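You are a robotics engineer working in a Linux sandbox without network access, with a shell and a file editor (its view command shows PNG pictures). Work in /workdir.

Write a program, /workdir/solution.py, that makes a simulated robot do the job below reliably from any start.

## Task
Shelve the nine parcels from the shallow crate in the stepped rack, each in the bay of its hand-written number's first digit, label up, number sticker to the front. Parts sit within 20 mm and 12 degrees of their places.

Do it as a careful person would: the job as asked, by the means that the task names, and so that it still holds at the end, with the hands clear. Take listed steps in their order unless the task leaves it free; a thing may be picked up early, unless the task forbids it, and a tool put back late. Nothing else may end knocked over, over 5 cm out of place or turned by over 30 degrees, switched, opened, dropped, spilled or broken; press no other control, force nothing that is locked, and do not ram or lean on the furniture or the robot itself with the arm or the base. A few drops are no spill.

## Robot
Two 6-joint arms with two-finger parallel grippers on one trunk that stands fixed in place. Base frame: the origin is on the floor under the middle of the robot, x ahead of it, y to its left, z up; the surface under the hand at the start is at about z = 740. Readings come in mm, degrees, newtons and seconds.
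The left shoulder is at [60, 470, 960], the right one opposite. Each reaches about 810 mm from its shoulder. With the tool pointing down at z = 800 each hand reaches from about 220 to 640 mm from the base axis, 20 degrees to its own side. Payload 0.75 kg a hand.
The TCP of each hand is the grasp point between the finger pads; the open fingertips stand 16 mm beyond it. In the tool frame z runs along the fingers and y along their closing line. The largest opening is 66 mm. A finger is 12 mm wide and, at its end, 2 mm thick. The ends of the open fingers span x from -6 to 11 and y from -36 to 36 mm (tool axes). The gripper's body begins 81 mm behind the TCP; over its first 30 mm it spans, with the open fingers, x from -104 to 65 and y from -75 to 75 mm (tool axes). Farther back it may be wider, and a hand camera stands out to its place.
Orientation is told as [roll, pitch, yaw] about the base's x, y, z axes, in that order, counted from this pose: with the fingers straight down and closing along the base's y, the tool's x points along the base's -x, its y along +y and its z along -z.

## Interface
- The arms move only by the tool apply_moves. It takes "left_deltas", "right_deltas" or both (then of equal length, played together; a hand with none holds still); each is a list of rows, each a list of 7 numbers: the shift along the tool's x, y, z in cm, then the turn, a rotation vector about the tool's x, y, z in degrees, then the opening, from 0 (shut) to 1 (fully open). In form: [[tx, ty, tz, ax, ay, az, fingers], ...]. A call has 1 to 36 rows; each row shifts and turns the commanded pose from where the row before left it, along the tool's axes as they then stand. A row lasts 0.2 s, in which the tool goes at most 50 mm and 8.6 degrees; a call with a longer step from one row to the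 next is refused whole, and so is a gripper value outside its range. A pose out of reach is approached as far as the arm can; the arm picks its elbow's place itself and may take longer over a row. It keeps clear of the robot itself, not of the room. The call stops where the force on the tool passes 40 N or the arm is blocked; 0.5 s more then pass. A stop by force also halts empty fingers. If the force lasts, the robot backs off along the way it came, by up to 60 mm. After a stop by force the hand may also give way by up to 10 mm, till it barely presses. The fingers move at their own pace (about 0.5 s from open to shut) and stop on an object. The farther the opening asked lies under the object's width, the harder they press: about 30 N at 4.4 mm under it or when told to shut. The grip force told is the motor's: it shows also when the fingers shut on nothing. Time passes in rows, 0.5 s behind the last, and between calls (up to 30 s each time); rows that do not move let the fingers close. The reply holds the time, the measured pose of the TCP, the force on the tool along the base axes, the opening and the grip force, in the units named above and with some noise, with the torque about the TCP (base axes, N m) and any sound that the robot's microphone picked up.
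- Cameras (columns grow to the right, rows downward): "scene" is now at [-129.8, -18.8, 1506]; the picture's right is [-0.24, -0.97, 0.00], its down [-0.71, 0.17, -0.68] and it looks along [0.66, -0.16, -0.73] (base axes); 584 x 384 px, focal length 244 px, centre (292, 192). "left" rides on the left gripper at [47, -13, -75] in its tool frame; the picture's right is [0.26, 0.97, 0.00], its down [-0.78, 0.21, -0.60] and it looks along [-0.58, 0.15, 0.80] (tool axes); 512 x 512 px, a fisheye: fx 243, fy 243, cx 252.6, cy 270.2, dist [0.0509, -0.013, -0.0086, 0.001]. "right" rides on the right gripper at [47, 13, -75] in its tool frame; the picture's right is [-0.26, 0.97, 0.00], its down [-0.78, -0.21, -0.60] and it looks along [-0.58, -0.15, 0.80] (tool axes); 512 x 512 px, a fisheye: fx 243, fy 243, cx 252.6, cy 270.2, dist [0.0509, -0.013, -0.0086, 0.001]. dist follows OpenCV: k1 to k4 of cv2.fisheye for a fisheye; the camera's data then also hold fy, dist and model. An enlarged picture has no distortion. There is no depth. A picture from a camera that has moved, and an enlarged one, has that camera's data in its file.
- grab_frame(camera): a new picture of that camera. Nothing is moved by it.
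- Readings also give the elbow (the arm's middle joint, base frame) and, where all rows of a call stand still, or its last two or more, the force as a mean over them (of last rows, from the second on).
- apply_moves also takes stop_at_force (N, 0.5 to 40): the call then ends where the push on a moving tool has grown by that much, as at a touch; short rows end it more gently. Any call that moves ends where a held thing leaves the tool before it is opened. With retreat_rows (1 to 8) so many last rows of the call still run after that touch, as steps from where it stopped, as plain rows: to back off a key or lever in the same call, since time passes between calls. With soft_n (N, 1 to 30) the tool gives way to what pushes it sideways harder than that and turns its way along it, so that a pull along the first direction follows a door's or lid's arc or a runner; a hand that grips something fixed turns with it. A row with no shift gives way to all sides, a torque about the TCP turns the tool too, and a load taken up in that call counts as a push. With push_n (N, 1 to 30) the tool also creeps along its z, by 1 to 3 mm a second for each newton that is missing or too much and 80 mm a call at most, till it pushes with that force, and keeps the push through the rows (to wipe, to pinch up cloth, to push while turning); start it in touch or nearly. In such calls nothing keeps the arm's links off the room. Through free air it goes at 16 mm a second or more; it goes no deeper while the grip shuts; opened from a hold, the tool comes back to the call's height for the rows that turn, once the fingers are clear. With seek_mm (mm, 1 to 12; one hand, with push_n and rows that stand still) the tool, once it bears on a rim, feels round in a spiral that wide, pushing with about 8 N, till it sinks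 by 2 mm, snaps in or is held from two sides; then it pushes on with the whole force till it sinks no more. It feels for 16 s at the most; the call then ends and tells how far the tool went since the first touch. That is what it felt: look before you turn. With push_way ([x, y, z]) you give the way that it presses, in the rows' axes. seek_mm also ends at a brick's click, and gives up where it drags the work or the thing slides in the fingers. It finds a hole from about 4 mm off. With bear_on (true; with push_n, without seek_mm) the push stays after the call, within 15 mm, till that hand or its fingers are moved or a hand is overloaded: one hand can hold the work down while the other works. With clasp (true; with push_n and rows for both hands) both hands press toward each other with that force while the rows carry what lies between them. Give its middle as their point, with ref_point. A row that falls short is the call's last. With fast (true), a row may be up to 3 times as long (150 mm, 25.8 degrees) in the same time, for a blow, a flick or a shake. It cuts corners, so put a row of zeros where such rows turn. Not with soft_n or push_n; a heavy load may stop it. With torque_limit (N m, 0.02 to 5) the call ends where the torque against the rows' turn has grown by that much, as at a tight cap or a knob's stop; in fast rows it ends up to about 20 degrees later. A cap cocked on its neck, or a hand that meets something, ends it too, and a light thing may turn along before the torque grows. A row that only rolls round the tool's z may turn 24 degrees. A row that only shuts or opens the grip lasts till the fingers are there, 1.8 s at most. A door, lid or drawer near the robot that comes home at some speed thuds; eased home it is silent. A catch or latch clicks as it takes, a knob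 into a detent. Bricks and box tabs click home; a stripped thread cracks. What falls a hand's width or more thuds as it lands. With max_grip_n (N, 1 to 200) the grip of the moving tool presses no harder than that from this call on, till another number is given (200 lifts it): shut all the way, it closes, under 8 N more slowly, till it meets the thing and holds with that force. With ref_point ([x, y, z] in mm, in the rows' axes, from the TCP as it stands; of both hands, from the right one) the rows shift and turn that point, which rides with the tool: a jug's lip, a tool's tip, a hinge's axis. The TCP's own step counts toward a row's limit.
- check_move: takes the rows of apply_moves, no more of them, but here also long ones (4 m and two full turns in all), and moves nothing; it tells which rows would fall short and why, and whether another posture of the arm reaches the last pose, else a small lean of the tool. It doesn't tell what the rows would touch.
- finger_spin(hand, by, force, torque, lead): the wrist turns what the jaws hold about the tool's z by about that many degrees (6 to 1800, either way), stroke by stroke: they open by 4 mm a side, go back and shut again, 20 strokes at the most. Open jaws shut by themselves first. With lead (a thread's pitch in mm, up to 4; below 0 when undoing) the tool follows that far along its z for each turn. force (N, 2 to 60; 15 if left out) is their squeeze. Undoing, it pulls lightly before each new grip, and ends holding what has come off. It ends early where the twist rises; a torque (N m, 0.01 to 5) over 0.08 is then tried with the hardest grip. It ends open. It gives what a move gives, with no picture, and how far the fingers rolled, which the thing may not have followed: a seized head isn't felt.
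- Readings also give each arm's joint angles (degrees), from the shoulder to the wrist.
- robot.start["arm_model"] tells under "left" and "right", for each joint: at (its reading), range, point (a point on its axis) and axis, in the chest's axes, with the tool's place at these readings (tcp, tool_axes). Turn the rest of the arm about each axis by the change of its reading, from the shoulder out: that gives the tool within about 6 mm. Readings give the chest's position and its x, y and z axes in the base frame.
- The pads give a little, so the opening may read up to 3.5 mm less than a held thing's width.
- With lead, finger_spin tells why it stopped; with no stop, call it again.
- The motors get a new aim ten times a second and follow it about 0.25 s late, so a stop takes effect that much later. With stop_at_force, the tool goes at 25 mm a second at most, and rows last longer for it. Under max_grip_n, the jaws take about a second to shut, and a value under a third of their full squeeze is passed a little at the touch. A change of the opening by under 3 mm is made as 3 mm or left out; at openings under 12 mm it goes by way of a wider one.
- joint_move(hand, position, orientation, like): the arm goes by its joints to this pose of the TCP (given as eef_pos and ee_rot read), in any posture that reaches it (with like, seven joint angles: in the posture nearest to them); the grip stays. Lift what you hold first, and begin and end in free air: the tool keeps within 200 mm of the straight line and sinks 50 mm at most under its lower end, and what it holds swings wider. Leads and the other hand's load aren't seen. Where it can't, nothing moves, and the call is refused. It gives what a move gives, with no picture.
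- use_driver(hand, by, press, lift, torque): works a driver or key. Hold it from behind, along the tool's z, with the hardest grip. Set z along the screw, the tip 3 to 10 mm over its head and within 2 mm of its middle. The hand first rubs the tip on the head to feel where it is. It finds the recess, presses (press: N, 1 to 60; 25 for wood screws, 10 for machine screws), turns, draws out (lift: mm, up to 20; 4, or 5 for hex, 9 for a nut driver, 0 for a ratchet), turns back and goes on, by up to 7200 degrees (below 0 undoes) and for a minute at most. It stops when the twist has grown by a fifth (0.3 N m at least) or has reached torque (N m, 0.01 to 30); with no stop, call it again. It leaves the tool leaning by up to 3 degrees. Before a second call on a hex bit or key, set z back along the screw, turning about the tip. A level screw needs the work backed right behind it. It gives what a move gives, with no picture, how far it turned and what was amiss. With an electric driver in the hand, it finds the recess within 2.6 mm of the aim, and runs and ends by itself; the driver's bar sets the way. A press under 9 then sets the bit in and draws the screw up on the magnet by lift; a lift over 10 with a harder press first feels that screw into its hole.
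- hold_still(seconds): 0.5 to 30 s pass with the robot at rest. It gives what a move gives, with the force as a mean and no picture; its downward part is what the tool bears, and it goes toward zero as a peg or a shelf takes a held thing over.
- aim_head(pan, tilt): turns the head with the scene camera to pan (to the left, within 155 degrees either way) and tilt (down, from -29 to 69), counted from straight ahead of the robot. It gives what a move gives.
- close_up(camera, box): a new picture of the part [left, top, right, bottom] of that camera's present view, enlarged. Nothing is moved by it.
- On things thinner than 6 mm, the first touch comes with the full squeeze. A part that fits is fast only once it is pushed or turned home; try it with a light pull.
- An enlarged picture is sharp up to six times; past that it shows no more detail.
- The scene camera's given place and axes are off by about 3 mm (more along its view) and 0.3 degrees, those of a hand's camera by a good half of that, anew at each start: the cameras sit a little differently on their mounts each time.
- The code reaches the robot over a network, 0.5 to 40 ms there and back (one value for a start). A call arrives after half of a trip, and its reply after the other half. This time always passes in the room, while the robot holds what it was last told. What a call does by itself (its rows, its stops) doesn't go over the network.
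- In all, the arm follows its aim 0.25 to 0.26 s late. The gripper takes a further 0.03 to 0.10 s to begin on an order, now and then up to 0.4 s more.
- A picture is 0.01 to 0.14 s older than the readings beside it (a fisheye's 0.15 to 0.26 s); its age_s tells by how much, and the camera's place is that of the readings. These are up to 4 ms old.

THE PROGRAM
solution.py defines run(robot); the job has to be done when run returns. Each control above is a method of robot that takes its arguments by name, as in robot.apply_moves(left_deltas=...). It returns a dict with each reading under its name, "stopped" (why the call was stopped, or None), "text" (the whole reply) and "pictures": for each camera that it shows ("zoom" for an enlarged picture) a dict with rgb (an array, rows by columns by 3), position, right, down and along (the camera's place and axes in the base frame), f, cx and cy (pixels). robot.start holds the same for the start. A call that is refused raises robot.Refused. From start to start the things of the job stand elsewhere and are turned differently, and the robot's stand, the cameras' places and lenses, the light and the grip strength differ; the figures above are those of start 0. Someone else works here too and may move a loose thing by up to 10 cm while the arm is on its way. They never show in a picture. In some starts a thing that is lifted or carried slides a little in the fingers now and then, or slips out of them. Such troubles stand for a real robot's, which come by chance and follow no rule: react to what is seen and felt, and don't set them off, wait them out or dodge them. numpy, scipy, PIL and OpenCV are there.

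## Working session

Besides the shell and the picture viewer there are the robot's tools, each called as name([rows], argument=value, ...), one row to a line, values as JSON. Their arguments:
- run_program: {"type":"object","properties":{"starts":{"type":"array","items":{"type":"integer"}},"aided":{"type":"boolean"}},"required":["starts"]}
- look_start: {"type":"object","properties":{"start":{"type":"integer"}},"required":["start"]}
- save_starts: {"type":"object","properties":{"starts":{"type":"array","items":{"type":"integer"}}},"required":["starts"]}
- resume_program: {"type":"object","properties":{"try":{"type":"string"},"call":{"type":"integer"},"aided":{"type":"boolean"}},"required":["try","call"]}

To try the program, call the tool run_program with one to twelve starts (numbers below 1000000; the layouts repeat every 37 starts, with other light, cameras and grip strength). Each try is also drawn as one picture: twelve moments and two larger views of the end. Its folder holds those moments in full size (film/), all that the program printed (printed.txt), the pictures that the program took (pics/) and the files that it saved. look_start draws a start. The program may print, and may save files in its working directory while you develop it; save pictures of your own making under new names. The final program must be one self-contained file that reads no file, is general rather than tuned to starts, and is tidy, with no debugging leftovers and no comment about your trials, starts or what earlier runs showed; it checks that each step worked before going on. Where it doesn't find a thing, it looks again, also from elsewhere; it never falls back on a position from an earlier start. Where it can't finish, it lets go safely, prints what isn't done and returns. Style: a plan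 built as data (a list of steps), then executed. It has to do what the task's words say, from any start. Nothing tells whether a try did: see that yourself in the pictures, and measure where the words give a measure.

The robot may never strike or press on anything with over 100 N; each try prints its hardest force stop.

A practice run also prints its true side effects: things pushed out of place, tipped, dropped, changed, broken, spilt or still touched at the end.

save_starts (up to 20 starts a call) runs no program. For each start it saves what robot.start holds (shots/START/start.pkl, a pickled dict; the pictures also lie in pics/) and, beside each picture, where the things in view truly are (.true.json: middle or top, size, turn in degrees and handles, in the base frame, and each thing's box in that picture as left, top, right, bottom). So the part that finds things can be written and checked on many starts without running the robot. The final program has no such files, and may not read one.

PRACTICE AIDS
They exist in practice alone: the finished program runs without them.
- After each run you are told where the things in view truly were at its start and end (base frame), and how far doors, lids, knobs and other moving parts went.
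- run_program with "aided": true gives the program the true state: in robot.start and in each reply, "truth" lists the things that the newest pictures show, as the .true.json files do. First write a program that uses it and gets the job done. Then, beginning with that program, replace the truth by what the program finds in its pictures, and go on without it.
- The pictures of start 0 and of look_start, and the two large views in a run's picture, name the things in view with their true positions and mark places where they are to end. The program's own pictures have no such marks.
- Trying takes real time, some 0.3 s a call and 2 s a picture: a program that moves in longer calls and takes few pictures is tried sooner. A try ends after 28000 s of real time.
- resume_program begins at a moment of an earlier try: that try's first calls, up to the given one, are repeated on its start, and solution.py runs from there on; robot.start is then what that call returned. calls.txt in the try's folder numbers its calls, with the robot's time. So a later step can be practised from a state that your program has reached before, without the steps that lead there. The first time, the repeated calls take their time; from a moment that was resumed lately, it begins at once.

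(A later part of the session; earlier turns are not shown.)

```bash
cd /workdir && cat src/d_rack.py src/e_parcels.py src/e_reading.py
```

```text
# ---------------------------------------------------------------- the rack

RACK_SIZE = np.array([271.0, 394.0, 205.0])
BAY_PITCH = 76.0
BAY_LENGTH = 128.0
DIVIDER_HEIGHT = 27.0
ENOUGH_EDGES = 30
STEPS = ({"bays": (1, 2, 3, 4, 5), "front": -134.3, "floor": 40.5, "plate": 28.4},
         {"bays": (6, 7, 8, 9), "front": 3.5, "floor": 106.5, "plate": 93.3})


def step_of(bay):
    return STEPS[0] if bay in STEPS[0]["bays"] else STEPS[1]


def bay_middle(bay):
    """Middle of a bay's floor in the rack's axes (x from its front to its back)."""
    step = step_of(bay)
    return np.array([step["front"] + 2 + BAY_LENGTH / 2, (np.mean(step["bays"]) - bay) * BAY_PITCH, step["floor"]])


def plate_corners():
    """The yellow number plates, one on the floor and one on the front of each bay."""
    square = np.array([[-15, 25], [-15, -25], [15, -25], [15, 25]], float)
    plates = []
    for bay in range(1, 10):
        step, y = step_of(bay), bay_middle(bay)[1]
        plates.append([[step["front"] + 30.3 + a, y + b, step["floor"]] for a, b in square])
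        plates.append([[step["front"], y + b, step["plate"] + a] for a, b in square])
    return np.array(plates)


PLATES = plate_corners()


def rack_steps(rack):
    return [rack.part((step["front"], RACK_SIZE[0] / 2), SPAN * RACK_SIZE[1] / 2, (0, step["floor"])) for step in STEPS]


def rack_parts(rack):
    """The rack as solid boxes, for keeping clear of it."""
    back = RACK_SIZE[0] / 2
    parts = [rack.part((back - 3, back), SPAN * RACK_SIZE[1] / 2, (0, RACK_SIZE[2])), *rack_steps(rack)]
    for step in STEPS:
        for k in range(len(step["bays"]) + 1):
            y = (k - len(step["bays"]) / 2) * BAY_PITCH
            parts.append(rack.part((step["front"], step["front"] + BAY_LENGTH + 4), (y - 5, y + 5),
                                   (step["floor"], step["floor"] + DIVIDER_HEIGHT)))
    return parts


def yellowness(rgb):
    c = rgb.astype(np.float32)
    red, green, blue = cv2.split(cv2.GaussianBlur(c, (0, 0), 0.8))
    return (np.minimum(red, green) - blue) / (np.maximum(red, green) + 8)


def plate_probes():
    """Points just inside and just outside the plates' rims."""
    middle = PLATES.mean(1, keepdims=True)
    sides = (PLATES + np.roll(PLATES, 1, axis=1)) / 2 - middle
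    inside = np.concatenate([middle + (PLATES - middle) * 0.7, middle + sides * 0.75], axis=1)
    return inside.reshape(-1, 3), (middle + sides * 1.3).reshape(-1, 3)


def plate_edges(view, yellow, rack, reach):
    """Pairs points on the plates' rims with the yellow edges within `reach` pixels of them."""
    plates = rack.world(PLATES)
    sides = (np.roll(plates, -1, axis=1) - plates)[:, :, None]
    points = plates[:, :, None] + sides * np.linspace(0.15, 0.85, 5)[:, None]
    pixels = view.project(points)
    along = unit(view.project(points + 0.01 * sides) - pixels)
    normals = np.stack([-along[..., 1], along[..., 0]], axis=-1)
    depth = ((pixels - view.project(plates.mean(1))[:, None, None]) * normals).sum(-1, keepdims=True)
    normals = normals * np.sign(depth)
    facing = np.cross(sides[:, 0, 0], sides[:, 1, 0])
    open_to_view = (unit(facing) * unit(view.position - plates.mean(1))).sum(-1) > 0.15
    offsets = np.arange(-reach - 2, reach + 2.1, 0.5)
    profile = view.sample(yellow, pixels[..., None, :] + normals[..., None, :] * offsets[:, None])
    drop = np.nan_to_num(profile[..., :-8] - profile[..., 8:]) * (profile[..., :-8] > 0.5)
    peak = drop.max(-1, keepdims=True)
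    near = np.abs(np.arange(drop.shape[-1]) - drop.argmax(-1)[..., None]) < 7
    weight = np.maximum(drop - 0.6 * peak, 0) * near
    shift = (weight * offsets[4:-4]).sum(-1) / (weight.sum(-1) + 1e-9)
    good = (peak[..., 0] > 0.33) & (np.abs(shift) < reach - 0.7) & (np.abs(depth[..., 0]) > 2.5)
    good &= open_to_view[:, None, None]
    return rack.local(points[good]), (pixels + normals * shift[..., None])[good], normals[good]


def fit_plates(yellow, setting, guess, prior, reaches):
    """Fit parameters so that the plates meet their edges; `setting` maps them to (view, rack).

    Returns the parameters, the information that the edges give on them, and the number of edges met.
    """
    whiten = np.linalg.cholesky(np.linalg.inv(prior)).T
    x = np.array(guess, float)
    for reach in reaches:
        view, rack = setting(x)
        points, pixels, normals = plate_edges(view, yellow, rack, reach)

        def misses(values):
            view, rack = setting(values)
            return ((view.project(rack.world(points)) - pixels) * normals).sum(-1)

        for _ in range(3):
            miss = misses(x)
            jacobian = np.array([misses(x + 0.01 * step) - miss for step in np.eye(len(x))]).T / 0.01
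            weighted = jacobian.T / (1 + (miss / (reach / 4)) ** 2) / 4
            information = weighted @ jacobian
            x = x - np.linalg.solve(information + whiten.T @ whiten, weighted @ miss + whiten.T @ whiten @ x)
    return x, information, int((np.abs(misses(x)) < 1.3).sum())


def plate_mask(yellow, blur):
    return cv2.GaussianBlur(np.clip((yellow - 0.35) / 0.25, 0, 1), (0, 0), blur)


def spot_rack(view):
    """Rough place of the rack anywhere on the table."""
    inside, outside = plate_probes()
    spots = lattice(np.arange(250, 660, 10), np.arange(-700, 700, 10), [TABLE_Z])
    return Box(*best_place(view, plate_mask(yellowness(view.rgb), 1.0), PLATES.mean(1), outside[::2], spots,
                           range(-24, 25, 6)), RACK_SIZE)


def fit_rack(view, rough):
    """Exact place of the rack in an enlarged picture, or None."""
    yellow = yellowness(view.rgb)
    inside, outside = plate_probes()
    spots = rough.foot + lattice(np.arange(-96, 97, 6), np.arange(-96, 97, 6), [0])
    foot, heading = best_place(view, plate_mask(yellow, 2.0), inside[::2], outside, spots,
                               rough.heading + np.arange(-12, 13, 2))

    def setting(x):
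        return view, Box(foot + [x[0], x[1], 0], heading + x[2], RACK_SIZE)

    x, _, count = fit_plates(yellow, setting, np.zeros(3), np.diag([20.0, 20.0, 5.0]) ** 2, (7, 5, 3, 3))
    return setting(x)[1] if count >= 40 else None


def sight_rack(arm, view, rack):
    """Correct the arm's error model from a picture of the plates; returns the number of edges met."""
    pivot, doubt = arm.pose()[0], arm.doubt()
    yellow = yellowness(view.rgb)

    def setting(x):
        return view.moved(pivot, x[:3], turn(x[3:])), rack

    guesses, reaches = [np.zeros(6)], (6, 4, 3)
    if np.trace(doubt[3:, 3:]) > 1.5 ** 2:
        turns = best_turns(view, pivot, plate_mask(yellow, 2.5), *(rack.world(points) for points in plate_probes()))
        guesses, reaches = [np.r_[0, 0, 0, spin] for spin in turns[:4]], (9, 7, 5, 3, 3)
    x, information, count = max((fit_plates(yellow, setting, guess, doubt, reaches) for guess in guesses),
                                key=lambda fit: fit[2])
    if count >= ENOUGH_EDGES:
        arm.learn(x, information)
    return count


# ---------------------------------------------------------------- the crate and the parcels

CRATE_SIZE = np.array([308.0, 428.0, 58.0])
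CRATE_FLOOR = TABLE_Z + 5
CRATE_WALL = 10.0
USUAL_PARCEL = np.array([108.0, 52.0, 68.0])
LABEL_SIZE = np.array([78.0, 39.0])
TOP_PATCH = np.array([160.0, 90.0])
PRINT_PATCH = np.array([84.0, 44.0])
GOOD_LIKENESS = 0.55


@dataclass
class Parcel:
    """The box heads away from the number sticker; a sighting is a view with the box as it stood in it."""
    box: Box
    sightings: list
    height_doubt: float = 15.0
    missed_grips: int = 0
    shelved: bool = False
    lost: bool = False

    def reframe(self, ahead, left, swing):
        """Take another middle and heading on the same parcel."""
        self.box = self.box.moved(ahead, left, swing)
        self.sightings = [(view, box.moved(ahead, left, swing)) for view, box in self.sightings]

    def note(self, view):
        """Keep a view as a sighting if it shows the parcel where it is thought to be."""
        likeness, box = match_top(view, top_picture(*self.sightings[0]), self.box, 8, (-2, 0, 2))
        if likeness > GOOD_LIKENESS:
            self.sightings.append((view, box))

    def match(self, view, box, reach, swings=(0,)):
        """Where near a box a view shows this parcel: (likeness, box)."""
        return max((match_top(view, top_picture(*self.sightings[k]), box, reach, swings) for k in (0, -1)), key=first)

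    def locate(self, view, reach):
        """Like `match` near the present box, with the level of the top taken from the size of its print."""
        likeness, box = self.match(view, self.box, reach, range(-12, 13, 4))
        for step in (6.0, 2.0):
            likeness, box = max((self.match(view, at_level(box, view.position, box.foot[2] + rise), 3,
                                            (-step / 4, 0, step / 4)) for rise in step * np.arange(-2, 3)), key=first)
        return likeness, box


def crate_walls(crate):
    (x, y), height = CRATE_SIZE[:2] / 2, (0, CRATE_SIZE[2])
    return [wall for sign in SPAN for wall in (crate.part((sign * x, sign * (x - CRATE_WALL)), (-y, y), height),
                                               crate.part((-x, x), (sign * y, sign * (y - CRATE_WALL)), height))]


def find_crate(view, middle, reach, headings, step=3):
    """The place near a middle at which the crate's dark rim, at the back and sides, stands out best from the table."""
    spots = [*middle[:2], TABLE_Z] + lattice(*[np.arange(-reach, reach + 1, step)] * 2, [0])
    grey = cv2.GaussianBlur(view.rgb.max(-1).astype(np.float32), (0, 0), 1.0)
    dark = -np.log(np.clip(grey / np.percentile(grey, 70), 0.3, 1))
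    run = np.linspace(-0.9, 0.9, 11)
    sides = np.vstack([lattice([1], run, [0]), lattice(run, SPAN, [0])])
    rim, outward = (sides / 2 + UP) * CRATE_SIZE, 4 * np.trunc(sides)
    return Box(*best_place(view, dark, rim - outward, rim + outward, spots, headings), CRATE_SIZE)


def refind_crate(view, crate):
    rough = find_crate(view, crate.foot, 108, crate.heading + np.arange(-30, 31, 2), step=6)
    return find_crate(view, rough.foot, 9, rough.heading + np.arange(-2, 3))


def without_print(grey, radius):
    disc = cv2.getStructuringElement(cv2.MORPH_ELLIPSE, (2 * radius + 1,) * 2)
    return cv2.morphologyEx(grey, cv2.MORPH_CLOSE, disc).astype(np.float32)


def whiteness(picture, radius):
    """How white a picture is with the print on it filled in, and that print."""
    blue = cv2.GaussianBlur(picture.min(-1), (0, 0), 0.7)
    filled = without_print(blue, radius)
    return filled, filled - blue


def find_labels(view, middle, length, width):
    """Boxes of the usual size under the printed labels that lie near a level patch, the most label-like first."""
    white, ink = whiteness(view.flatten(view.rgb, middle, 0, length, width, 1.0), 3)
    found = []
    for level in np.percentile(white, 98) * np.arange(0.3, 0.8, 0.07):
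        printed = cv2.dilate((ink > 0.27 * level).astype(np.uint8), np.ones((9, 9), np.uint8))
        mask = cv2.morphologyEx(printed * (white > level), cv2.MORPH_CLOSE, np.ones((5, 5)))
        mask = cv2.morphologyEx(mask, cv2.MORPH_OPEN, np.ones((9, 9)))
        for outline in cv2.findContours(mask, cv2.RETR_EXTERNAL, cv2.CHAIN_APPROX_NONE)[0]:
            (column, row), (across, along), angle = cv2.minAreaRect(outline)
            if across > along:
                across, along, angle = along, across, angle + 90
            if 24 < across < 56 and 48 < along < 105:
                inside = cv2.fillPoly(np.zeros_like(mask), [outline], 1) > 0
                misfit = np.linalg.norm([along, across] / LABEL_SIZE - 1)
                strength = ink[inside].sum() * min(inside.sum() / (across * along), 1) / (1 + 8 * misfit ** 2)
                top = middle + [length / 2 - row - 0.5, width / 2 - column - 0.5, 0]
                found.append((strength, Box(top - UP * USUAL_PARCEL[2], wrap(-angle, 180), USUAL_PARCEL.copy())))
    labels = []
    for _, box in sorted(found, key=first, reverse=True):
        if all(other.distance(box.top) > 12 for other in labels):
            labels.append(box)
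    return labels


def top_picture(view, box, step=0.5):
    return view.flatten(view.rgb, box.top, box.heading, *TOP_PATCH, step)


def shrink(picture):
    return cv2.resize(picture, None, fx=0.5, fy=0.5, interpolation=cv2.INTER_AREA)


def print_pattern(picture):
    """The print in a picture of 1 mm to the pixel, without the light and shade across it."""
    grey = picture.astype(np.float32).mean(-1)
    return cv2.GaussianBlur(grey, (0, 0), 0.9) - cv2.GaussianBlur(grey, (0, 0), 7)


def peak_of(scores):
    """Place of the highest score, to a fraction of an entry."""
    place = np.array(np.unravel_index(scores.argmax(), scores.shape))
    padded, fine = np.pad(scores, 1, mode="edge"), []
    for axis in np.eye(scores.ndim, dtype=int):
        before, here, after = (padded[tuple(place + 1 + k * axis)] for k in (-1, 0, 1))
        fine.append((before - after) / min(2 * (before + after - 2 * here), -1e-9))
    return place + fine


def match_top(view, top, box, reach, swings=(0,)):
    """Where near a box a picture of a parcel's top fits best: (likeness, box)."""
    margin = ((TOP_PATCH - PRINT_PATCH) / 2).astype(int)
    pattern = print_pattern(shrink(top))[margin[0]:-margin[0], margin[1]:-margin[1]]
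    found = []
    for swing in swings:
        flat = shrink(view.flatten(view.rgb, box.top, box.heading + swing, *(PRINT_PATCH + 2 * reach + 24), 0.5))
        scores = cv2.matchTemplate(print_pattern(flat)[12:-12, 12:-12], pattern, cv2.TM_CCOEFF_NORMED)
        found.append((float(scores.max()), box.moved(0, 0, swing).moved(*(reach - peak_of(scores)), 0)))
    return max(found, key=first)


def search_top(view, top, middle, length, width):
    """The likeliest places on a level patch for a picture of a parcel's top: (likeness, middle, heading)."""
    flat = shrink(print_pattern(view.flatten(view.rgb, middle, 0, length, width, 1.0)))
    margin = ((TOP_PATCH - PRINT_PATCH) / 2).astype(int)
    pattern = shrink(print_pattern(shrink(top))[margin[0]:-margin[0], margin[1]:-margin[1]])
    layers = np.pad(np.dstack([pattern - pattern.mean(), np.ones_like(pattern)]), ((3, 3), (13, 13), (0, 0)))
    found = []
    for heading in range(-180, 180, 6):
        turned, mask = cv2.split(cv2.warpAffine(layers, cv2.getRotationMatrix2D((23.5, 23.5), heading, 1), (48, 48)))
        energy = np.maximum(cv2.matchTemplate(flat * flat, mask, cv2.TM_CCORR), 0) + 4 * mask.sum()
        scores = cv2.matchTemplate(flat, turned, cv2.TM_CCORR) / np.sqrt(energy * (turned ** 2).sum())
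        row, column = 2 * (peak_of(scores) + 24)
        found.append((float(scores.max()), middle + [length / 2 - row, width / 2 - column, 0], heading))
    return sorted(found, key=first, reverse=True)[:3]


def raised(box, eye, rise):
    """A box made taller, its top kept on the line of sight from an eye."""
    shift = (box.top - eye) * rise / (box.top - eye)[2]
    return Box(box.foot + shift * [1, 1, 0], box.heading, box.size + UP * rise)


def at_level(box, eye, level):
    """A box with its foot at another level, its top kept on the line of sight from an eye."""
    return replace(box, foot=box.foot + (box.top - eye) * (level - box.foot[2]) / (box.top - eye)[2])


def sight_labels(arm, parcels):
    """From a hand's picture of labels first seen from the head, learn the arm's errors and the parcels' heights.

    Returns the number of labels that agree.
    """
    view, pivot, doubt = arm.look(), arm.pose()[0], arm.doubt()
    x = np.zeros(6 + len(parcels))
    whiten = np.linalg.cholesky(np.linalg.inv(block_diag(doubt, *[p.height_doubt ** 2 for p in parcels]))).T
    if np.trace(doubt[3:, 3:]) > 1.5 ** 2:
        white = cv2.GaussianBlur(whiteness(view.rgb, 2)[0], (0, 0), 2.5)
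        probes = lattice((-22, 0, 22), (-10, 10), [0]), lattice((-30, 0, 30), (-38, 38), [0])
        x[3:6] = best_turns(view, pivot, white, *(np.vstack([p.box.world(points + UP * p.box.size[2]) for p in parcels])
                                                  for points in probes))[0]
    heads = [parcel.sightings[0][0] for parcel in parcels]

    def setting(x):
        boxes = [raised(parcel.box, head.position, rise) for parcel, head, rise in zip(parcels, heads, x[6:])]
        return view.moved(pivot, x[:3], turn(x[3:6])), boxes

    def misses(x):
        moved, boxes = setting(x)
        return ((moved.project([box.top for box in boxes]) - pixels) * trust[:, None]).ravel()

    for reach in (32, 14, 8):
        moved, boxes = setting(x)
        matches = [match_top(moved, top_picture(head, box), box, reach) for head, box in zip(heads, boxes)]
        pixels = moved.project([box.top for _, box in matches])
        trust = np.array([0.8 * (likeness > 0.5) for likeness, _ in matches])
        fit = least_squares(lambda x: np.r_[misses(x), whiten @ x], x, loss="soft_l1", x_scale="jac")
        x = fit.x
    agreeing = (np.abs(misses(x)).reshape(-1, 2).max(1) < 2.5) & (trust > 0)
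    if agreeing.sum() >= 4:
        spread = np.linalg.inv(fit.jac.T @ fit.jac)
        arm.learn(x[:6], np.linalg.inv(spread[:6, :6]) - np.linalg.inv(doubt))
        moved, boxes = setting(x)
        for parcel, head, box, variance in zip(parcels, heads, boxes, np.diag(spread)[6:]):
            parcel.box, parcel.height_doubt = box, max(np.sqrt(variance), 1.5)
            parcel.sightings[0] = head, box
            parcel.note(moved)
    return int(agreeing.sum())


def square_up(parcel):
    """Fit the parcel's box to the edges of its top, which alone keep their place from sighting to sighting."""
    shades = []
    for sighting in parcel.sightings:
        red = without_print(shrink(top_picture(*sighting))[..., 0], 2)
        cardboard = np.percentile(red[38:-38, 23:-23], 15)
        shades.append(np.log(np.clip(red, 0.2 * cardboard + 1, 1.3 * cardboard + 2)))
    middle, fits = (TOP_PATCH - 1) / 2, []
    for swing in range(-14, 15):
        rotation = cv2.getRotationMatrix2D(tuple(middle[::-1]), -swing, 1.0)
        turned = np.array([cv2.warpAffine(shade, rotation, shade.shape[::-1]) for shade in shades])
        score, edges = 0.0, []
        for axis, span, (nearest, farthest), weight in ((1, 17, (42, 66), 1.0), (2, 45, (20, 31), 2.0)):
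            slope = np.gradient(turned, axis=axis).swapaxes(axis, 2)
            across = np.abs(np.arange(slope.shape[1]) - middle[2 - axis]) < span
            offsets = middle[axis - 1] - np.arange(slope.shape[2])
            for sign in (1, -1):
                profile = np.clip(sign * slope[:, across], 0, 0.12).mean((0, 1))
                profile *= (nearest < sign * offsets) & (sign * offsets < farthest)
                score += weight * profile.max()
                edges.append(middle[axis - 1] - peak_of(profile)[0])
        fits.append((score, swing, edges))
    _, swing, (back, front, left, right) = max(fits)
    parcel.reframe(0, 0, swing)
    parcel.reframe((back + front) / 2, (left + right) / 2, 0)
    parcel.box = replace(parcel.box, size=np.array([back - front, left - right, parcel.box.size[2]]))


# ---------------------------------------------------------------- reading the labels

# Pen strokes of the digits, as points "xy" on a grid of 10 by 10.
DIGIT_STROKES = (
    (0, "40 11 03 06 18 49 78 96 93 81 40"),
    (1, "50 59"), (1, "23 70 79"),
    (2, "02 21 50 81 83 55 27 09 99"),
    (3, "11 40 71 82 63 34 75 96 88 49 08"), (3, "10 90 44 85 97 78 49 08"),
    (4, "30 05 06 96|72 79"), (4, "70 06 96|70 79"),
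    (5, "90 20 14 53 84 96 88 49 08"), (5, "90 21 14 65 87 68 39 08"),
    (6, "70 41 13 06 18 49 88 96 75 44 15"), (6, "81 50 21 04 07 29 69 97 95 64 34 06"),
    (7, "00 90 55 39"), (7, "00 90 39|25 85"),
    (8, "50 11 13 44 86 88 49 08 06 44 83 81 50"),
    (9, "92 70 30 02 14 45 84 92 96 78 49 18"), (9, "91 50 11 03 25 64 92|91 79"))
READING_STEP = 0.25


def glyph_features(ink):
    """Where in a glyph, cut out tightly, the edges run which way."""
    height, width = ink.shape
    spare = max(height // 2 - width, 0) // 2
    small = cv2.resize(np.pad(ink, ((0, 0), (spare, spare))), (22, 30), interpolation=cv2.INTER_AREA)
    down, across = np.gradient(cv2.GaussianBlur(np.pad(small, 5).astype(np.float32), (0, 0), 1.0))
    direction, strength = np.degrees(np.arctan2(down, across)), np.hypot(down, across)
    maps = [cv2.GaussianBlur(strength * np.maximum(1 - np.abs(wrap(direction - way)) / 45, 0), (0, 0), 2.5)[2::4, 2::4]
            for way in range(0, 360, 45)]
    return unit(np.sqrt(np.ravel(maps)))


def digit_patterns():
    """Features of every digit, drawn with several slants and pens."""
    digits, features = [], []
    for (digit, strokes), slant, pen in product(DIGIT_STROKES, (0, 0.12, 0.25), (9, 16)):
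        sheet = np.zeros((140, 140), np.uint8)
        for stroke in strokes.split("|"):
            x, y = np.array([[int(point[0]), int(point[1])] for point in stroke.split()]).T
            cv2.polylines(sheet, [np.int32(np.c_[40 + 5.5 * x - 10 * slant * y, 20 + 10 * y])], False, 1, pen)
        left, top, width, height = cv2.boundingRect(sheet)
        digits.append(digit)
        features.append(glyph_features(sheet[top:top + height, left:left + width].astype(np.float32)))
    return np.array(digits), np.array(features)


PATTERN_DIGITS, PATTERN_FEATURES = digit_patterns()


def label_ink(view, box):
    """How dark the print is, from 0 to 1, on the white of a label."""
    picture = view.flatten(view.rgb, box.top, box.heading, 96, 52, READING_STEP)
    grey = cv2.GaussianBlur(picture[..., :2].mean(-1, dtype=np.float32), (0, 0), 0.8)
    white = whiteness(picture, 12)[0]
    ink = ((white > 0.55 * np.percentile(white, 85)) * (1 - grey / (without_print(grey, 12) + 1)))[:, 20:-20]
    return np.clip(ink / (np.percentile(ink, 98) + 1e-3), 0, 1)


def upside_down(parcel):
    """A long bar code runs down the right edge of a label whose foot is at the sticker's end."""
    ink = np.median([label_ink(*sighting) for sighting in parcel.sightings], axis=0).astype(np.float32)
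    strips = cv2.blur(ink, (10, 100)).max(0)
    return strips[:50].max() > strips[-50:].max()


def first_digit(view, box):
    """Likeness of the hand-written number's first glyph to the digits 0 to 9; zeros where none is found."""
    ink = label_ink(view, box)
    ink = ink[len(ink) // 2 - 16:]
    best = np.zeros(10)
    for level in (0.4, 0.55, 0.7):
        _, parts, stats, _ = cv2.connectedComponentsWithStats((ink > level).astype(np.uint8))
        left, top, width, height = stats[:, :4].T * READING_STEP
        tall = np.flatnonzero((6 < height) & (height < 15) & (top > 0) & (top < 27) & (left > 0))
        if len(tall) < 2:
            continue
        part = tall[left[tall].argmin()]
        if width[part] < height[part] and left[part] < 15:
            x, y, w, h = stats[part, :4]
            glyph = (ink * cv2.dilate((parts == part).astype(np.uint8), np.ones((3, 3))))[y:y + h, x:x + w]
            likeness = PATTERN_FEATURES @ glyph_features(glyph)
            scores = np.array([likeness[PATTERN_DIGITS == digit].max() for digit in range(10)])
            best = max(best, scores, key=np.max)
    return best


def assign_numbers(parcels):
    """The first digits of the parcels, all different, and by how much the next best assignment falls behind."""
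    votes = np.zeros((len(parcels), 9))
    for row, parcel in zip(votes, parcels):
        for sighting in parcel.sightings:
            scores = first_digit(*sighting)[1:]
            row += np.exp((scores - scores.max()) / 0.02) * np.clip((scores.max() - 0.86) / 0.07, 0, 1)
    rows, columns = linear_sum_assignment(votes, maximize=True)
    rivals = []
    for row, column in zip(rows, columns):
        barred = votes.copy()
        barred[row, column] = -1e3
        rivals.append(barred[linear_sum_assignment(barred, maximize=True)].sum())
    return [int(column) + 1 for column in columns], votes[rows, columns].sum() - max(rivals)
```

```bash
cd /workdir && cat dev/build.sh dev/hook.py dev/shove.py dev/cases.py dev/ed.py dev/t19.py dev/ev.py; ls runs | tail -5; ls runs/021_*
```

```text
#!/bin/bash
cd /workdir
cat src/[a-y]_*.py "$@" > solution.py
python -c "import ast;ast.parse(open('/workdir/solution.py').read())" && wc -l solution.py


import pickle, copy, time
np.set_printoptions(suppress=True,linewidth=200,precision=1)
NUM={61:1,77:2,57:3,69:4,65:5,81:6,73:7,59:8,55:9}
def tbox(t): return Box(np.array([*t['centre'][:2],t['centre'][2]-t['size'][2]/2],float),t['yaw']+90,np.array(t['size'],float)[[1,0,2]])
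LOG=[]; TRACE=open('trace.txt','w'); JOB=None; TRUE={}
def T(*a): print(*a,file=TRACE); TRACE.flush()
_call=Link.call; _init=Job.__init__; _execute=Job.execute; _follow=Arm.follow
def init(self,robot):
    global JOB
    _init(self,robot); JOB=self; LOG.append(('start',{},dict(robot.start),None))
def traced(self,control,**k):
    r=_call(self,control,**k)
    extra=None
    if r.get('pictures'):
        extra=copy.deepcopy(dict(errors={s:(a.errors,a.covariance) for s,a in JOB.arms.items()},hold=JOB.hold and {a:b for a,b in vars(JOB.hold).items() if not isinstance(b,(View,np.ndarray))},boxes={n:vars(p.box) for n,p in JOB.scene.parcels.items()},rack=JOB.scene.rack and vars(JOB.scene.rack),step=getattr(JOB,'now',None) and vars(JOB.now)))
    LOG.append((control,k,dict(r),extra)); n=len(LOG)-1
    if control=='apply_moves':
        side='left' if 'left_deltas' in k else 'right'; rows=k[side+'_deltas']; a=JOB.arms[side]; P=a.as_pose()
        T(n,r['clock'],side,len(rows),{x:y for x,y in k.items() if 'deltas' not in x} or '',P.position,round(P.heading,1),round(P.pitch,1),'F',r[side+'_force'],'gap',r[side+'_finger_gap'],r[side+'_grip_force'],r['stopped'] or '')
        extra=[l for l in r['text'].split('\n') if not any(l.startswith(x) for x in('clock','left_','right_','chest','head','stopped in')) and 'allow a turn' not in l]
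        if extra: T('   TEXT',extra)
    else: T(n,control,k)
    if r.get('pictures'):
        for t in r.get('truth') or []:
            key=NUM.get(int(t['size'][2])) if t['name']=='small parcel' else t['name'] if 'parcel' in t['name'] else None
            if key is None: continue
            now=np.array([*t['centre'],t['yaw'],t['tilt']])
            if key in TRUE and np.abs(now-TRUE[key]).max()>2.5:
                T('      TRUTH' if key==getattr(JOB.now,'number',None) else '   TRUTH-OTHER',key,TRUE[key],'->',now)
            TRUE[key]=now
        if JOB.hold and JOB.hold.number in TRUE and r.get('truth') and k.get('camera')==JOB.hold.side:
            p,a=JOB.arms[JOB.hold.side].pose(); size=JOB.scene.parcels[JOB.hold.number].box.size
            T('      HELD true-think',(TRUE[JOB.hold.number][:3]-(p+a@JOB.hold.in_tool(UP*size[2]/2)))@about_z(JOB.arms[JOB.hold.side].as_pose().heading),'tilt',TRUE[JOB.hold.number][4])
    return r
def execute(self,steps):
    for s in steps: T('--',*[v for v in vars(s).values()]); self.now=s; _execute(self,[s])
def follow(self,poses,**k):
    r=_follow(self,poses,**k)
    if poses:
        p,a=self.pose(); T('        miss',((p-poses[-1][0])@about_z(self.as_pose().heading)),turn_of(a@poses[-1][1].T),(self.lag()/(self.slack(p,a)+1e-9)))
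    return r
Link.call=traced; Job.__init__=init; Job.execute=execute; Arm.follow=follow
def spy(name,show=lambda r,*a: r):
    f=globals()[name]
    def g(*a,**k):
        r=f(*a,**k); T('      '+name.upper(),show(r,*a)); return r
    globals()[name]=g
spy('fit_fingers'); spy('roomier_place',lambda r,b,o: b.local(r.foot)); spy('sight_rack'); spy('sight_labels'); spy('assign_numbers')
spy('make_plan',lambda r,*a:[(s.side[0],s.action,s.number,s.backwards,s.pitch) for s in r if s.action=='pick'])
_locate=Parcel.locate
def locate(self,view,reach):
    l,b=_locate(self,view,reach); T('      LOCATE',round(l,2),'shift',self.box.local(b.foot),round(wrap(b.heading-self.box.heading),1)); return l,b
Parcel.locate=locate
_find=HoldWatch.find
def find(self,rgb,hold):
    l,h=_find(self,rgb,hold); T('      SLID',round(l,2),np.array([h.ahead-self.first.ahead,h.up-self.first.up,h.pitch-self.first.pitch]),'grip',round(float(JOB.scene.parcels[h.number].box.size[2]-h.up),1)); return l,h
HoldWatch.find=find
spy('fit_rack',lambda r,v,rough: r and (r.foot-rough.foot,round(r.heading-rough.heading,1)))
spy('refind_crate',lambda r,v,c: (r.foot-c.foot,round(r.heading-c.heading,1)))
_again=Job.find_again
def again(self,step):
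    _again(self,step); T('      AGAIN',{n:'lost' if p.lost else (self.scene.in_bay(n).local(p.box.foot)[:2].round().tolist() if p.shelved else p.box.foot.round().tolist()) for n,p in self.scene.parcels.items()})
Job.find_again=again
_tinit=Trouble.__init__
def tinit(self,*a): T('   TROUBLE',*a); _tinit(self,*a)
Trouble.__init__=tinit
_upside=upside_down
def upside_down(parcel):
    ink = np.median([label_ink(*sighting) for sighting in parcel.sightings], axis=0).astype(np.float32)
    strips = cv2.blur(ink, (10, 100)).max(0); T('      BARS',round(float(strips[:50].max()),2),round(float(strips[-50:].max()),2),len(parcel.sightings),parcel.box.size)
    return _upside(parcel)
_pick=Job.pick
def pick(self,step):
    try: _pick(self,step)
    finally: T('      SQUINT',step.side,np.array(self.arms[step.side].off_centre))
Job.pick=pick
_exec2=Job.execute
def exec2(self,steps):
    try: _exec2(self,steps)
    except Trouble: raise
    except Exception:
        import traceback; T('   TROUBLE EXC',traceback.format_exc()); raise
Job.execute=exec2
_run=run
def run(robot):
    t0=time.process_time()
    try: _run(robot)
    finally:
        pickle.dump(LOG,open('log.pkl','wb')); T('cpu',time.process_time()-t0)


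# dev only: put two parcels tight together before the job, to exercise the recovery
def shove(job,n,target,gap,along=0):
    sc=job.scene; p=sc.parcels[n]; box=p.box
    if target=='wall':
        l=sc.crate.local(box.foot); s=np.sign(l[1]); want=sc.crate.world([l[0],s*(CRATE_SIZE[1]/2-6-box.size[1]/2-gap),5]); place=replace(box,foot=want)
    else:
        o=sc.parcels[target].box; l=o.local(box.foot); place=replace(box,foot=o.world([l[0]+along,np.sign(l[1])*((o.size[1]+box.size[1])/2+2+gap),0]))
    opts=[(strain(a,grip_on(box,b,pt),60)+strain(a,grip_on(place,b,pt),60),s,b,pt) for s,a in job.arms.items() for b in (False,True) for pt in PITCHES]
    _,side,b,pt=min(opts); step=Step('pick',side,n,b,pt); job.now=step; T('--',*vars(step).values()); arm=job.take_turn(side)
    job.reach_for(arm,step); T('   INJECT shove',n,target,gap,box.local(place.foot))
    arm.set_opening(0,rest=6,max_grip_n=14); arm.set_opening((arm.reading('finger_gap')+6)/66); job.rise(arm,60)
    # push with the outside... simply pinch high and drag
    g=grip_on(p.box,b,pt); arm.descend(g.shifted(up=8),30); here=arm.as_pose(); arm.set_opening(0,rest=6,max_grip_n=14)
    d=place.foot-p.box.foot; u=d/np.linalg.norm(d)
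    arm.slide(replace(here,position=here.position+d-u*12),pace=3.0); arm.set_opening(1); job.rise(arm,60)
    # finish with closed fingers low on the far face
    mid=replace(p.box,foot=p.box.foot+d-u*12); arm.set_opening(0.0,rest=6)
    s=Pose(mid.foot-u*(box.size[1]/2+20)+UP*36,g.heading,pt); job.travel(arm,s.shifted(up=80)); arm.descend(s,40)
    arm.slide(replace(s,position=s.position+u*(20-9+12)),pace=2.0); arm.slide(s,pace=4.0); job.rise(arm,90); arm.set_opening(1)
CASES={}
_plan=make_plan; DONE=[]
def make_plan(arms,scene):
    if not DONE:
        DONE.append(1); key=round(scene.crate.foot[1]/1e9)
        for case in SHOVES: 
            attempt(JOB,[]); 
            try: shove(JOB,*case)
            except Trouble: pass
        after_looking(JOB,REVIEW)
        for n,p in scene.parcels.items():
            if n in TRUE: T('   INJECT true',n,TRUE[n])
    return _plan(arms,scene)
SHOVES=[(1,5,2),(3,'wall',3)]
def sub(p,a,b,n=1):
    p='/workdir/'+p; s=open(p).read(); assert s.count(a)>=1,(p,a); open(p,'w').write(s.replace(a,b,n))
def between(p,a,b,new):
    p='/workdir/'+p; s=open(p).read(); i=s.index(a); j=s.index(b,i) if b else len(s); open(p,'w').write(s[:i]+new+s[j:])
from logkit import *
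import os
if not os.path.exists('/tmp/crate.pkl'):
  D=[]
  for d in sorted(glob.glob('/workdir/runs/01[789]*/log.pkl')):
    run=d.split('/')[-2]; A=Log(run); sc=tscene(truth(A.seed)); sc.crate.foot[2]=740
    i=A.pics(lambda i,k,x:x['step']['action']=='find_parcels')[-1 if run!='018_start4' else 1]; v=A.raw(i)
    Ls=find_labels(v,sc.crate.foot+UP*73,440,560)
    tops=np.array([at_level(p.box,v.position,813-p.box.size[2]).top for n,p in sorted(sc.parcels.items())])
    bias=np.mean([b.top for b in Ls],0)-tops.mean(0); true=replace(sc.crate,foot=sc.crate.foot+bias)
    D.append((run,v.__dict__,vars(true),0))
    J=[j for j in A.pics(lambda i,k,x:x['step']['action']=='find_again')]
    if J and run.startswith('019'): D.append((run,A.raw(J[0]).__dict__,vars(true),1))
  pickle.dump(D,open('/tmp/crate.pkl','wb'))
D=pickle.load(open('/tmp/crate.pkl','rb'))
def fc(view, middle, reach, headings, step, lo,hi,a,b,near,ch):
    spots = [*middle[:2], TABLE_Z] + lattice(*[np.arange(-reach, reach + 1, step)] * 2, [0])
    grey = cv2.GaussianBlur((view.rgb.max(-1) if ch else view.rgb[...,0]).astype(np.float32), (0, 0), 1.0)
    dark = -np.log(np.clip(grey / np.percentile(grey,70), lo, hi))
    half, height = CRATE_SIZE[:2] / 2, CRATE_SIZE[2]
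    run = np.linspace(-0.9, 0.9, 11)
    sides = np.vstack([lattice([1], run), lattice(run, [-1, 1])]+[lattice([-1], run)]*near)
    normals = np.where(np.abs(sides) == 1, sides, 0)
    rim = np.c_[sides * half - normals * a, np.full(len(sides), height)]
    hidden_foot = (normals * (middle[:2] + sides * half - view.position[:2])).sum(1) > 0
    beyond = np.c_[sides * half + normals * b, np.full(len(sides), height)]
    return Box(*best_place(view, dark, rim, beyond, spots, headings), CRATE_SIZE)
for P in [(.3,1,4,4,0,1),(.3,1,3,3,0,1),(.2,1.2,3,3,0,1),(.2,1.2,3,3,0,0),(.35,1.2,3,3,0,1),(.35,1.2,3,5,0,0),(.35,1.2,2,2,0,1)]:
    E=[]
    for run,vd,t,k in D:
        v=object.__new__(View); v.__dict__.update(vd); t=Box(**t)
        c=fc(v,t.foot+[7,-8,0],45,t.heading+np.arange(-6,7),3,*P); E.append([*t.local(c.foot)[:2],c.heading-t.heading])
    E=np.array(E); print(P,E.mean(0),E.std(0),np.abs(E).max(0))
import sys,glob,re
for run in sys.argv[1:]:
  for d in sorted(glob.glob(f'/workdir/runs/{run}')):
    print('=====',d); step=''; n=0; last=None; shown=None
    for l in open(d+'/trace.txt'):
        l=l.rstrip(); s=l.strip(); show=False
        if l.startswith('--'): step=' '.join(l.split()[1:6]); last=None
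        m=re.match(r'(\d+) ',l)
        if m: n=m.group(1)
        if s.startswith('MAKE_PLAN'): print('PLAN',' '.join(f"{a}{b}{'b' if c=='True' else ''}@{p}" for a,b,c,p in re.findall(r"\('(\w)', 'pick', (\d), (\w+), (\d+)",s))); continue
        if s.startswith(('TROUBLE','TEXT','AGAIN','cpu','ASSIGN','ROOMIER','INJECT')): show=True
        if s.startswith('TRUTH-OTHER'):
            v=[float(x) for x in re.findall(r'-?\d+\.',s)]; show=max(abs(a-b) for a,b in zip(v[:5],v[5:]))>4.5
        if s.startswith('SLID'):
            v=[float(x) for x in re.findall(r'-?\d+\.\d*',s)]; show=v[0]<.6 or max(abs(x) for x in v[1:4])>2.6 and v[1:4]!=last; last=v[1:4]
        if s.startswith('LOCATE'):
            v=[float(x) for x in re.findall(r'-?\d+\.\d*',s)]; show=v[0]<.8 or max(abs(x) for x in v[1:4])>8
        if s.startswith('FIT_RACK') and step.startswith('shelve'):
            v=[float(x) for x in re.findall(r'-?\d+\.\d*',s)]; show=not v or max(abs(x) for x in v)>2.5
        if s.startswith('FIT_FINGERS'):
            v=[float(x) for x in re.findall(r'-?\d+\.\d*',s)]; show=v[0]<66 or abs(v[1])>1.1; s=f'FINGERS {v}'
        if s.startswith('REFIND'):
            v=[float(x) for x in re.findall(r'-?\d+\.\d*',s)]; show=max(abs(x) for x in v)>6.5
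        if show: print(f'{n:>4} {step:24}',s[:230])
020_start135
020_start136
020_start137
021_start130
021_start80
runs/021_start130:
calls.txt
film
film.png
log.pkl
pics
printed.txt
solution.py
trace.txt

runs/021_start80:
calls.txt
film
film.png
log.pkl
pics
printed.txt
solution.py
trace.txt
```

```bash
cd /workdir && python dev/ev.py '021_*' | cut -c1-170 | head -120
```

```text
===== /workdir/runs/021_start130
  37 read_labels None None False 0.0 ASSIGN_NUMBERS ([6, 9, 3, 4, 7, 1, 2, 5, 8], np.float64(2.4255104689757445))
  46 pick left 1 False 34     INJECT shove 1 5 2 [  2.3 -40.6   0. ]
  69 pick left 3 False 0      TRUTH-OTHER 1 [498.  50. 776. -89.   0.] -> [506.   1. 776. -80.   0.]
  69 pick left 3 False 0      TRUTH-OTHER 2 [357.  10. 784.  94.   0.] -> [352.   7. 784.  95.   0.]
  69 pick left 3 False 0      TRUTH-OTHER 5 [502. -44. 778.  94.   0.] -> [503. -50. 778. 100.   0.]
  75 pick left 3 False 0      INJECT shove 3 wall 3 [-2.3 37.9  0. ]
 104 find_rack None None False 54 TRUTH-OTHER 3 [489. 238. 774. -87.   0.] -> [488. 275. 774. -87.   0.]
 109 find_again None None False 0.0 AGAIN {6: [352.0, 168.0, 745.0], 9: [355.0, 89.0, 745.0], 3: [489.0, 271.0, 745.0], 4: [349.0, 248.0, 745.0], 7: [494.0, 141.0, 745.0]
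 109 find_again None None False 0.0 INJECT true 6 [350. 171. 786. -87.   0.]
 109 find_again None None False 0.0 INJECT true 9 [354.  90. 773. -87.   0.]
 109 find_again None None False 0.0 INJECT true 3 [488. 275. 774. -87.   0.]
 109 find_again None None False 0.0 INJECT true 4 [346. 251. 780. -89.   0.]
 109 find_again None None False 0.0 INJECT true 7 [493. 144. 782.  91.   0.]
 109 find_again None None False 0.0 INJECT true 1 [506.   2. 776. -80.   0.]
 109 find_again None None False 0.0 INJECT true 2 [352.   7. 784.  95.   0.]
 109 find_again None None False 0.0 INJECT true 5 [503. -50. 778. 100.   0.]
 109 find_again None None False 0.0 INJECT true 8 [361. -70. 775. -86.   0.]
PLAN r5b@10 r5@0 r1@34 l3@0 r3@0 r2@0 l7@0 r7@0 l6@0 r6@0 l4@0 r4@0 r8@0 l9@0 r9@0
 111 pick right 5 True 10     FINGERS [62.0, -4.5]
 119 pick right 5 True 10     TROUBLE the fingers met something beside parcel 5
 129 find_again None None False 0.0 AGAIN {6: [352.0, 168.0, 745.0], 9: [355.0, 89.0, 745.0], 3: [489.0, 271.0, 745.0], 4: [349.0, 248.0, 745.0], 7: [494.0, 141.0, 745.0]
PLAN r5b@18 r5@0 r1@34 l3@0 r3@0 r2@0 l7@0 r7@0 l6@0 r6@0 l9@0 r9@0 l4@0 r4@0 r8@0
 131 pick right 5 True 18     FINGERS [62.0, -4.5]
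 134 pick right 5 True 18     TROUBLE the fingers met something beside parcel 5
 144 find_again None None False 0.0 AGAIN {6: [352.0, 168.0, 745.0], 9: [355.0, 89.0, 745.0], 3: [489.0, 271.0, 745.0], 4: [349.0, 248.0, 745.0], 7: [494.0, 141.0, 745.0]
PLAN r5b@18 r5@0 r1@34 l3@0 r3@0 r2@0 l7@0 r7@0 l6@0 r6@0 l4@0 r4@0 r8@0 l9@0 r9@0
 146 pick right 5 True 18     FINGERS [62.0, -4.5]
 149 pick right 5 True 18     TROUBLE the fingers met something beside parcel 5
 159 find_again None None False 0.0 AGAIN {6: [352.0, 168.0, 745.0], 9: [355.0, 89.0, 745.0], 3: [489.0, 271.0, 745.0], 4: [349.0, 248.0, 745.0], 7: [494.0, 141.0, 745.0]
PLAN r5b@18 r5@0 r1@34 l3@0 r3@0 r2@0 l7@0 r7@0 l6@0 r6@0 l4@0 r4@0 r8@0 l9@0 r9@0
 161 pick right 5 True 18     FINGERS [62.0, -4.5]
 164 pick right 5 True 18     TROUBLE the fingers met something beside parcel 5
 174 find_again None None False 0.0 AGAIN {6: [352.0, 168.0, 745.0], 9: [355.0, 89.0, 745.0], 3: [489.0, 271.0, 745.0], 4: [349.0, 248.0, 745.0], 7: [494.0, 141.0, 745.0]
PLAN r5b@18 r5@0 r1@34 l3@0 r3@0 r2@0 l7@0 r7@0 l6@0 r6@0 l4@0 r4@0 r8@0 l9@0 r9@0
 176 pick right 5 True 18     FINGERS [62.0, -4.5]
 179 pick right 5 True 18     TROUBLE the fingers met something beside parcel 5
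 189 find_again None None False 0.0 AGAIN {6: [352.0, 168.0, 745.0], 9: [355.0, 89.0, 745.0], 3: [489.0, 271.0, 745.0], 4: [349.0, 248.0, 745.0], 7: [494.0, 141.0, 745.0]
PLAN r5b@10 r5@0 r1@34 l3@0 r3@0 r2@0 l7@0 r7@0 l6@0 r6@0 l4@0 r4@0 r8@0 l9@0 r9@0
 191 pick right 5 True 10     FINGERS [62.0, -4.5]
 196 pick right 5 True 10     ROOMIER_PLACE [-15.  16.   0.]
 200 pick right 5 True 10     TROUBLE the fingers met something beside parcel 5
 205 find_rack None None False 54 TRUTH-OTHER 5 [504. -50. 778. 100.   0.] -> [519. -64. 778. 100.   0.]
 210 find_again None None False 0.0 AGAIN {6: [352.0, 168.0, 745.0], 9: [355.0, 89.0, 745.0], 3: [489.0, 271.0, 745.0], 4: [349.0, 248.0, 745.0], 7: [494.0, 141.0, 745.0]
PLAN r5b@18 r5@0 r1@34 l3@0 r3@0 r2@0 l7@0 r7@0 l6@0 r6@0 l4@0 r4@0 r8@0 l9@0 r9@0
 212 pick right 5 True 18     FINGERS [62.0, 2.0]
 281 pick left 3 False 0      FINGERS [66.0, 2.0]
 284 pick left 3 False 0      TROUBLE the fingers met something beside parcel 3
 294 find_again None None False 0.0 AGAIN {6: [352.0, 168.0, 745.0], 9: [356.0, 89.0, 745.0], 3: [490.0, 271.0, 745.0], 4: [349.0, 248.0, 745.0], 7: [494.0, 141.0, 745.0]
PLAN l3@0 r3@0 r2@0 l7@0 r7@0 l6@0 r6@0 l4@0 r4@0 r8@0 l9@0 r9@0
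 296 pick left 3 False 0      FINGERS [66.0, 2.0]
 299 pick left 3 False 0      TROUBLE the fingers met something beside parcel 3
 309 find_again None None False 0.0 AGAIN {6: [352.0, 168.0, 745.0], 9: [356.0, 89.0, 745.0], 3: [490.0, 271.0, 745.0], 4: [349.0, 248.0, 745.0], 7: [495.0, 140.0, 745.0]
PLAN l3@0 r3@0 r2@0 l7@0 r7@0 l6@0 r6@0 l4@0 r4@0 r8@0 l9@0 r9@0
 311 pick left 3 False 0      FINGERS [66.0, 2.0]
 314 pick left 3 False 0      TROUBLE the fingers met something beside parcel 3
 324 find_again None None False 0.0 AGAIN {6: [352.0, 168.0, 745.0], 9: [356.0, 89.0, 745.0], 3: [490.0, 271.0, 745.0], 4: [350.0, 248.0, 745.0], 7: [495.0, 140.0, 745.0]
PLAN l3@0 r3@0 r2@0 l7@0 r7@0 l6@0 r6@0 l4@0 r4@0 r8@0 l9@0 r9@0
 326 pick left 3 False 0      FINGERS [66.0, 2.0]
 329 pick left 3 False 0      TROUBLE the fingers met something beside parcel 3
 339 find_again None None False 0.0 AGAIN {6: [353.0, 168.0, 745.0], 9: [356.0, 89.0, 745.0], 3: [491.0, 271.0, 745.0], 4: [350.0, 248.0, 745.0], 7: [495.0, 140.0, 745.0]
PLAN l3@0 r3@0 r2@0 l7@0 r7@0 l6@0 r6@0 l4@0 r4@0 r8@0 l9@0 r9@0
 341 pick left 3 False 0      FINGERS [66.0, 2.0]
 344 pick left 3 False 0      TROUBLE the fingers met something beside parcel 3
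 354 find_again None None False 0.0 AGAIN {6: [353.0, 168.0, 745.0], 9: [356.0, 89.0, 745.0], 3: [491.0, 271.0, 745.0], 4: [350.0, 248.0, 745.0], 7: [495.0, 140.0, 745.0]
PLAN l3@0 r3@0 r2@0 l7@0 r7@0 l6@0 r6@0 l4@0 r4@0 r8@0 l9@0 r9@0
 356 pick left 3 False 0      FINGERS [66.0, 2.0]
 359 pick left 3 False 0      TROUBLE the fingers met something beside parcel 3
 369 find_again None None False 0.0 AGAIN {6: [353.0, 168.0, 745.0], 9: [356.0, 89.0, 745.0], 3: [491.0, 271.0, 745.0], 4: [350.0, 248.0, 745.0], 7: [495.0, 140.0, 745.0]
PLAN l3@0 r3@0 r2@0 l7@0 r7@0 l6@0 r6@0 r8@0 l4@0 r4@0 l9@0 r9@0
 371 pick left 3 False 0      FINGERS [66.0, 2.0]
 374 pick left 3 False 0      TROUBLE the fingers met something beside parcel 3
 384 find_again None None False 0.0 AGAIN {6: [353.0, 168.0, 745.0], 9: [356.0, 89.0, 745.0], 3: [491.0, 271.0, 745.0], 4: [350.0, 248.0, 745.0], 7: [495.0, 140.0, 745.0]
PLAN l3@0 r3@0 r2@0 l7@0 r7@0 l6@0 r6@0 l4@0 r4@0 r8@0 l9@0 r9@0
 386 pick left 3 False 0      FINGERS [66.0, 2.0]
 396 pick left 3 False 0      TRUTH-OTHER 2 [353.   7. 784.  94.   0.] -> [351.  12. 814.  95.  12.]
 396 pick left 3 False 0      TRUTH-OTHER 4 [347. 251. 780. -89.   0.] -> [344. 253. 858. -88.  12.]
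 396 pick left 3 False 0      TRUTH-OTHER 6 [351. 170. 786. -87.   0.] -> [348. 172. 848. -87.  12.]
 396 pick left 3 False 0      TRUTH-OTHER 7 [494. 143. 782.  91.   0.] -> [491. 146. 850.  92.  12.]
 396 pick left 3 False 0      TRUTH-OTHER 8 [362. -71. 775. -86.   0.] -> [362. -62. 790. -85.  12.]
 396 pick left 3 False 0      TRUTH-OTHER 9 [355.  90. 773. -87.   0.] -> [353.  96. 820. -87.  12.]
 396 pick left 3 False 0      TRUTH-OTHER shallow parcel crate [425.  93. 769. -87.   0.] -> [424. 100. 822. -87.  12.]
 396 pick left 3 False 0      TROUBLE parcel 3 is not in the hand
 397 free_hands None None False 0.0 TEXT ['heard: thud']
 402 find_rack None None False 54 TRUTH-OTHER 2 [351.  12. 814.  95.  12.] -> [353.  11. 784.  94.   0.]
 402 find_rack None None False 54 TRUTH-OTHER 3 [485. 272. 877. -88.   3.] -> [486. 273. 774. -88.   0.]
 402 find_rack None None False 54 TRUTH-OTHER 4 [344. 253. 858. -88.  12.] -> [348. 275. 780. -91.   0.]
 402 find_rack None None False 54 TRUTH-OTHER 6 [348. 172. 848. -87.  12.] -> [349. 176. 786. -90.   0.]
 402 find_rack None None False 54 TRUTH-OTHER 7 [491. 146. 850.  92.  12.] -> [494. 154. 782.  86.   0.]
 402 find_rack None None False 54 TRUTH-OTHER 8 [362. -62. 790. -85.  12.] -> [362. -63. 775. -86.   0.]
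 402 find_rack None None False 54 TRUTH-OTHER 9 [353.  96. 820. -87.  12.] -> [354.  96. 773. -86.   0.]
 404 find_again None None False 0.0 REFIND_CRATE (array([ 0., 12.,  0.]), -2.0)
 407 find_again None None False 0.0 AGAIN {6: [351.0, 173.0, 745.0], 9: [356.0, 94.0, 745.0], 3: [487.0, 268.0, 745.0], 4: [350.0, 272.0, 745.0], 7: [495.0, 150.0, 745.0]
PLAN l3@0 r3@0 r2@0 l4b@0 r4@0 r8@0 l7@0 r7@0 l6@0 r6@0 l9@0 r9@0
 409 pick left 3 False 0      TRUTH-OTHER shallow parcel crate [424. 100. 822. -87.  12.] -> [425. 103. 769. -88.   0.]
 413 pick left 3 False 0      ROOMIER_PLACE [ -0. -16.   0.]
 417 pick left 3 False 0      TROUBLE the fingers met something beside parcel 3
 422 find_rack None None False 54 TRUTH-OTHER 3 [486. 273. 774. -88.   0.] -> [485. 257. 774. -89.   0.]
 427 find_again None None False 0.0 AGAIN {6: [351.0, 174.0, 745.0], 9: [356.0, 94.0, 745.0], 3: [486.0, 253.0, 745.0], 4: [350.0, 272.0, 745.0], 7: [495.0, 150.0, 745.0]
PLAN l3@0 r3@0 r2@0 l4b@0 r4@0 r8@0 l7@0 r7@0 l6@0 r6@0 l9@0 r9@0
 499 pick left 4 True 0       FINGERS [66.0, -4.5]
 503 pick left 4 True 0       TEXT ['stops so far: 1, the hardest at 41 N']
 503 pick left 4 True 0       TROUBLE the left hand was stopped: stopped in row 6 (left hand): the force on the tool passed its limit at 41 N (the readings are from after
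 504 free_hands None None False 0.0 TEXT ['stops so far: 1, the hardest at 41 N']
 505 park left None False 0.0 TEXT ['stops so far: 1, the hardest at 41 N']
 506 park right None False 0.0 TEXT ['stops so far: 1, the hardest at 41 N']
 513 find_again None None False 0.0 AGAIN {6: [351.0, 173.0, 745.0], 9: [356.0, 94.0, 745.0], 3: [-1.0, 1.0], 4: [351.0, 272.0, 745.0], 7: [495.0, 150.0, 745.0], 1: [-2.0
PLAN l4b@0 r4@0 r8@0 l7@0 r7@0 l6@0 r6@0 l9@0 r9@0
 514 pick left 4 True 0       TEXT ['stops so far: 1, the hardest at 41 N']
 515 pick left 4 True 0       FINGERS [66.0, -4.5]
 516 pick left 4 True 0       TEXT ['stops so far: 1, the hardest at 41 N']
 517 pick left 4 True 0       TEXT ['stops so far: 1, the hardest at 41 N']
 518 pick left 4 True 0       TEXT ['stops so far: 1, the hardest at 41 N']
 519 pick left 4 True 0       TEXT ['stops so far: 1, the hardest at 41 N']
 519 pick left 4 True 0       ROOMIER_PLACE [15. 24.  0.]
 520 pick left 4 True 0       TEXT ['stops so far: 1, the hardest at 41 N']
 521 pick left 4 True 0       TEXT ['stops so far: 1, the hardest at 41 N']
 522 pick left 4 True 0       TEXT ['stops so far: 1, the hardest at 41 N']
 523 pick left 4 True 0       TEXT ['stops so far: 1, the hardest at 41 N']
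 523 pick left 4 True 0       TROUBLE the fingers met something beside parcel 4Traceback (most recent call last):
  File "/workdir/dev/ev.py", line 24, in <module>
    if show: print(f'{n:>4} {step:24}',s[:230])
             ~~~~~^^^^^^^^^^^^^^^^^^^^^^^^^^^^^
BrokenPipeError: [Errno 32] Broken pipe
```

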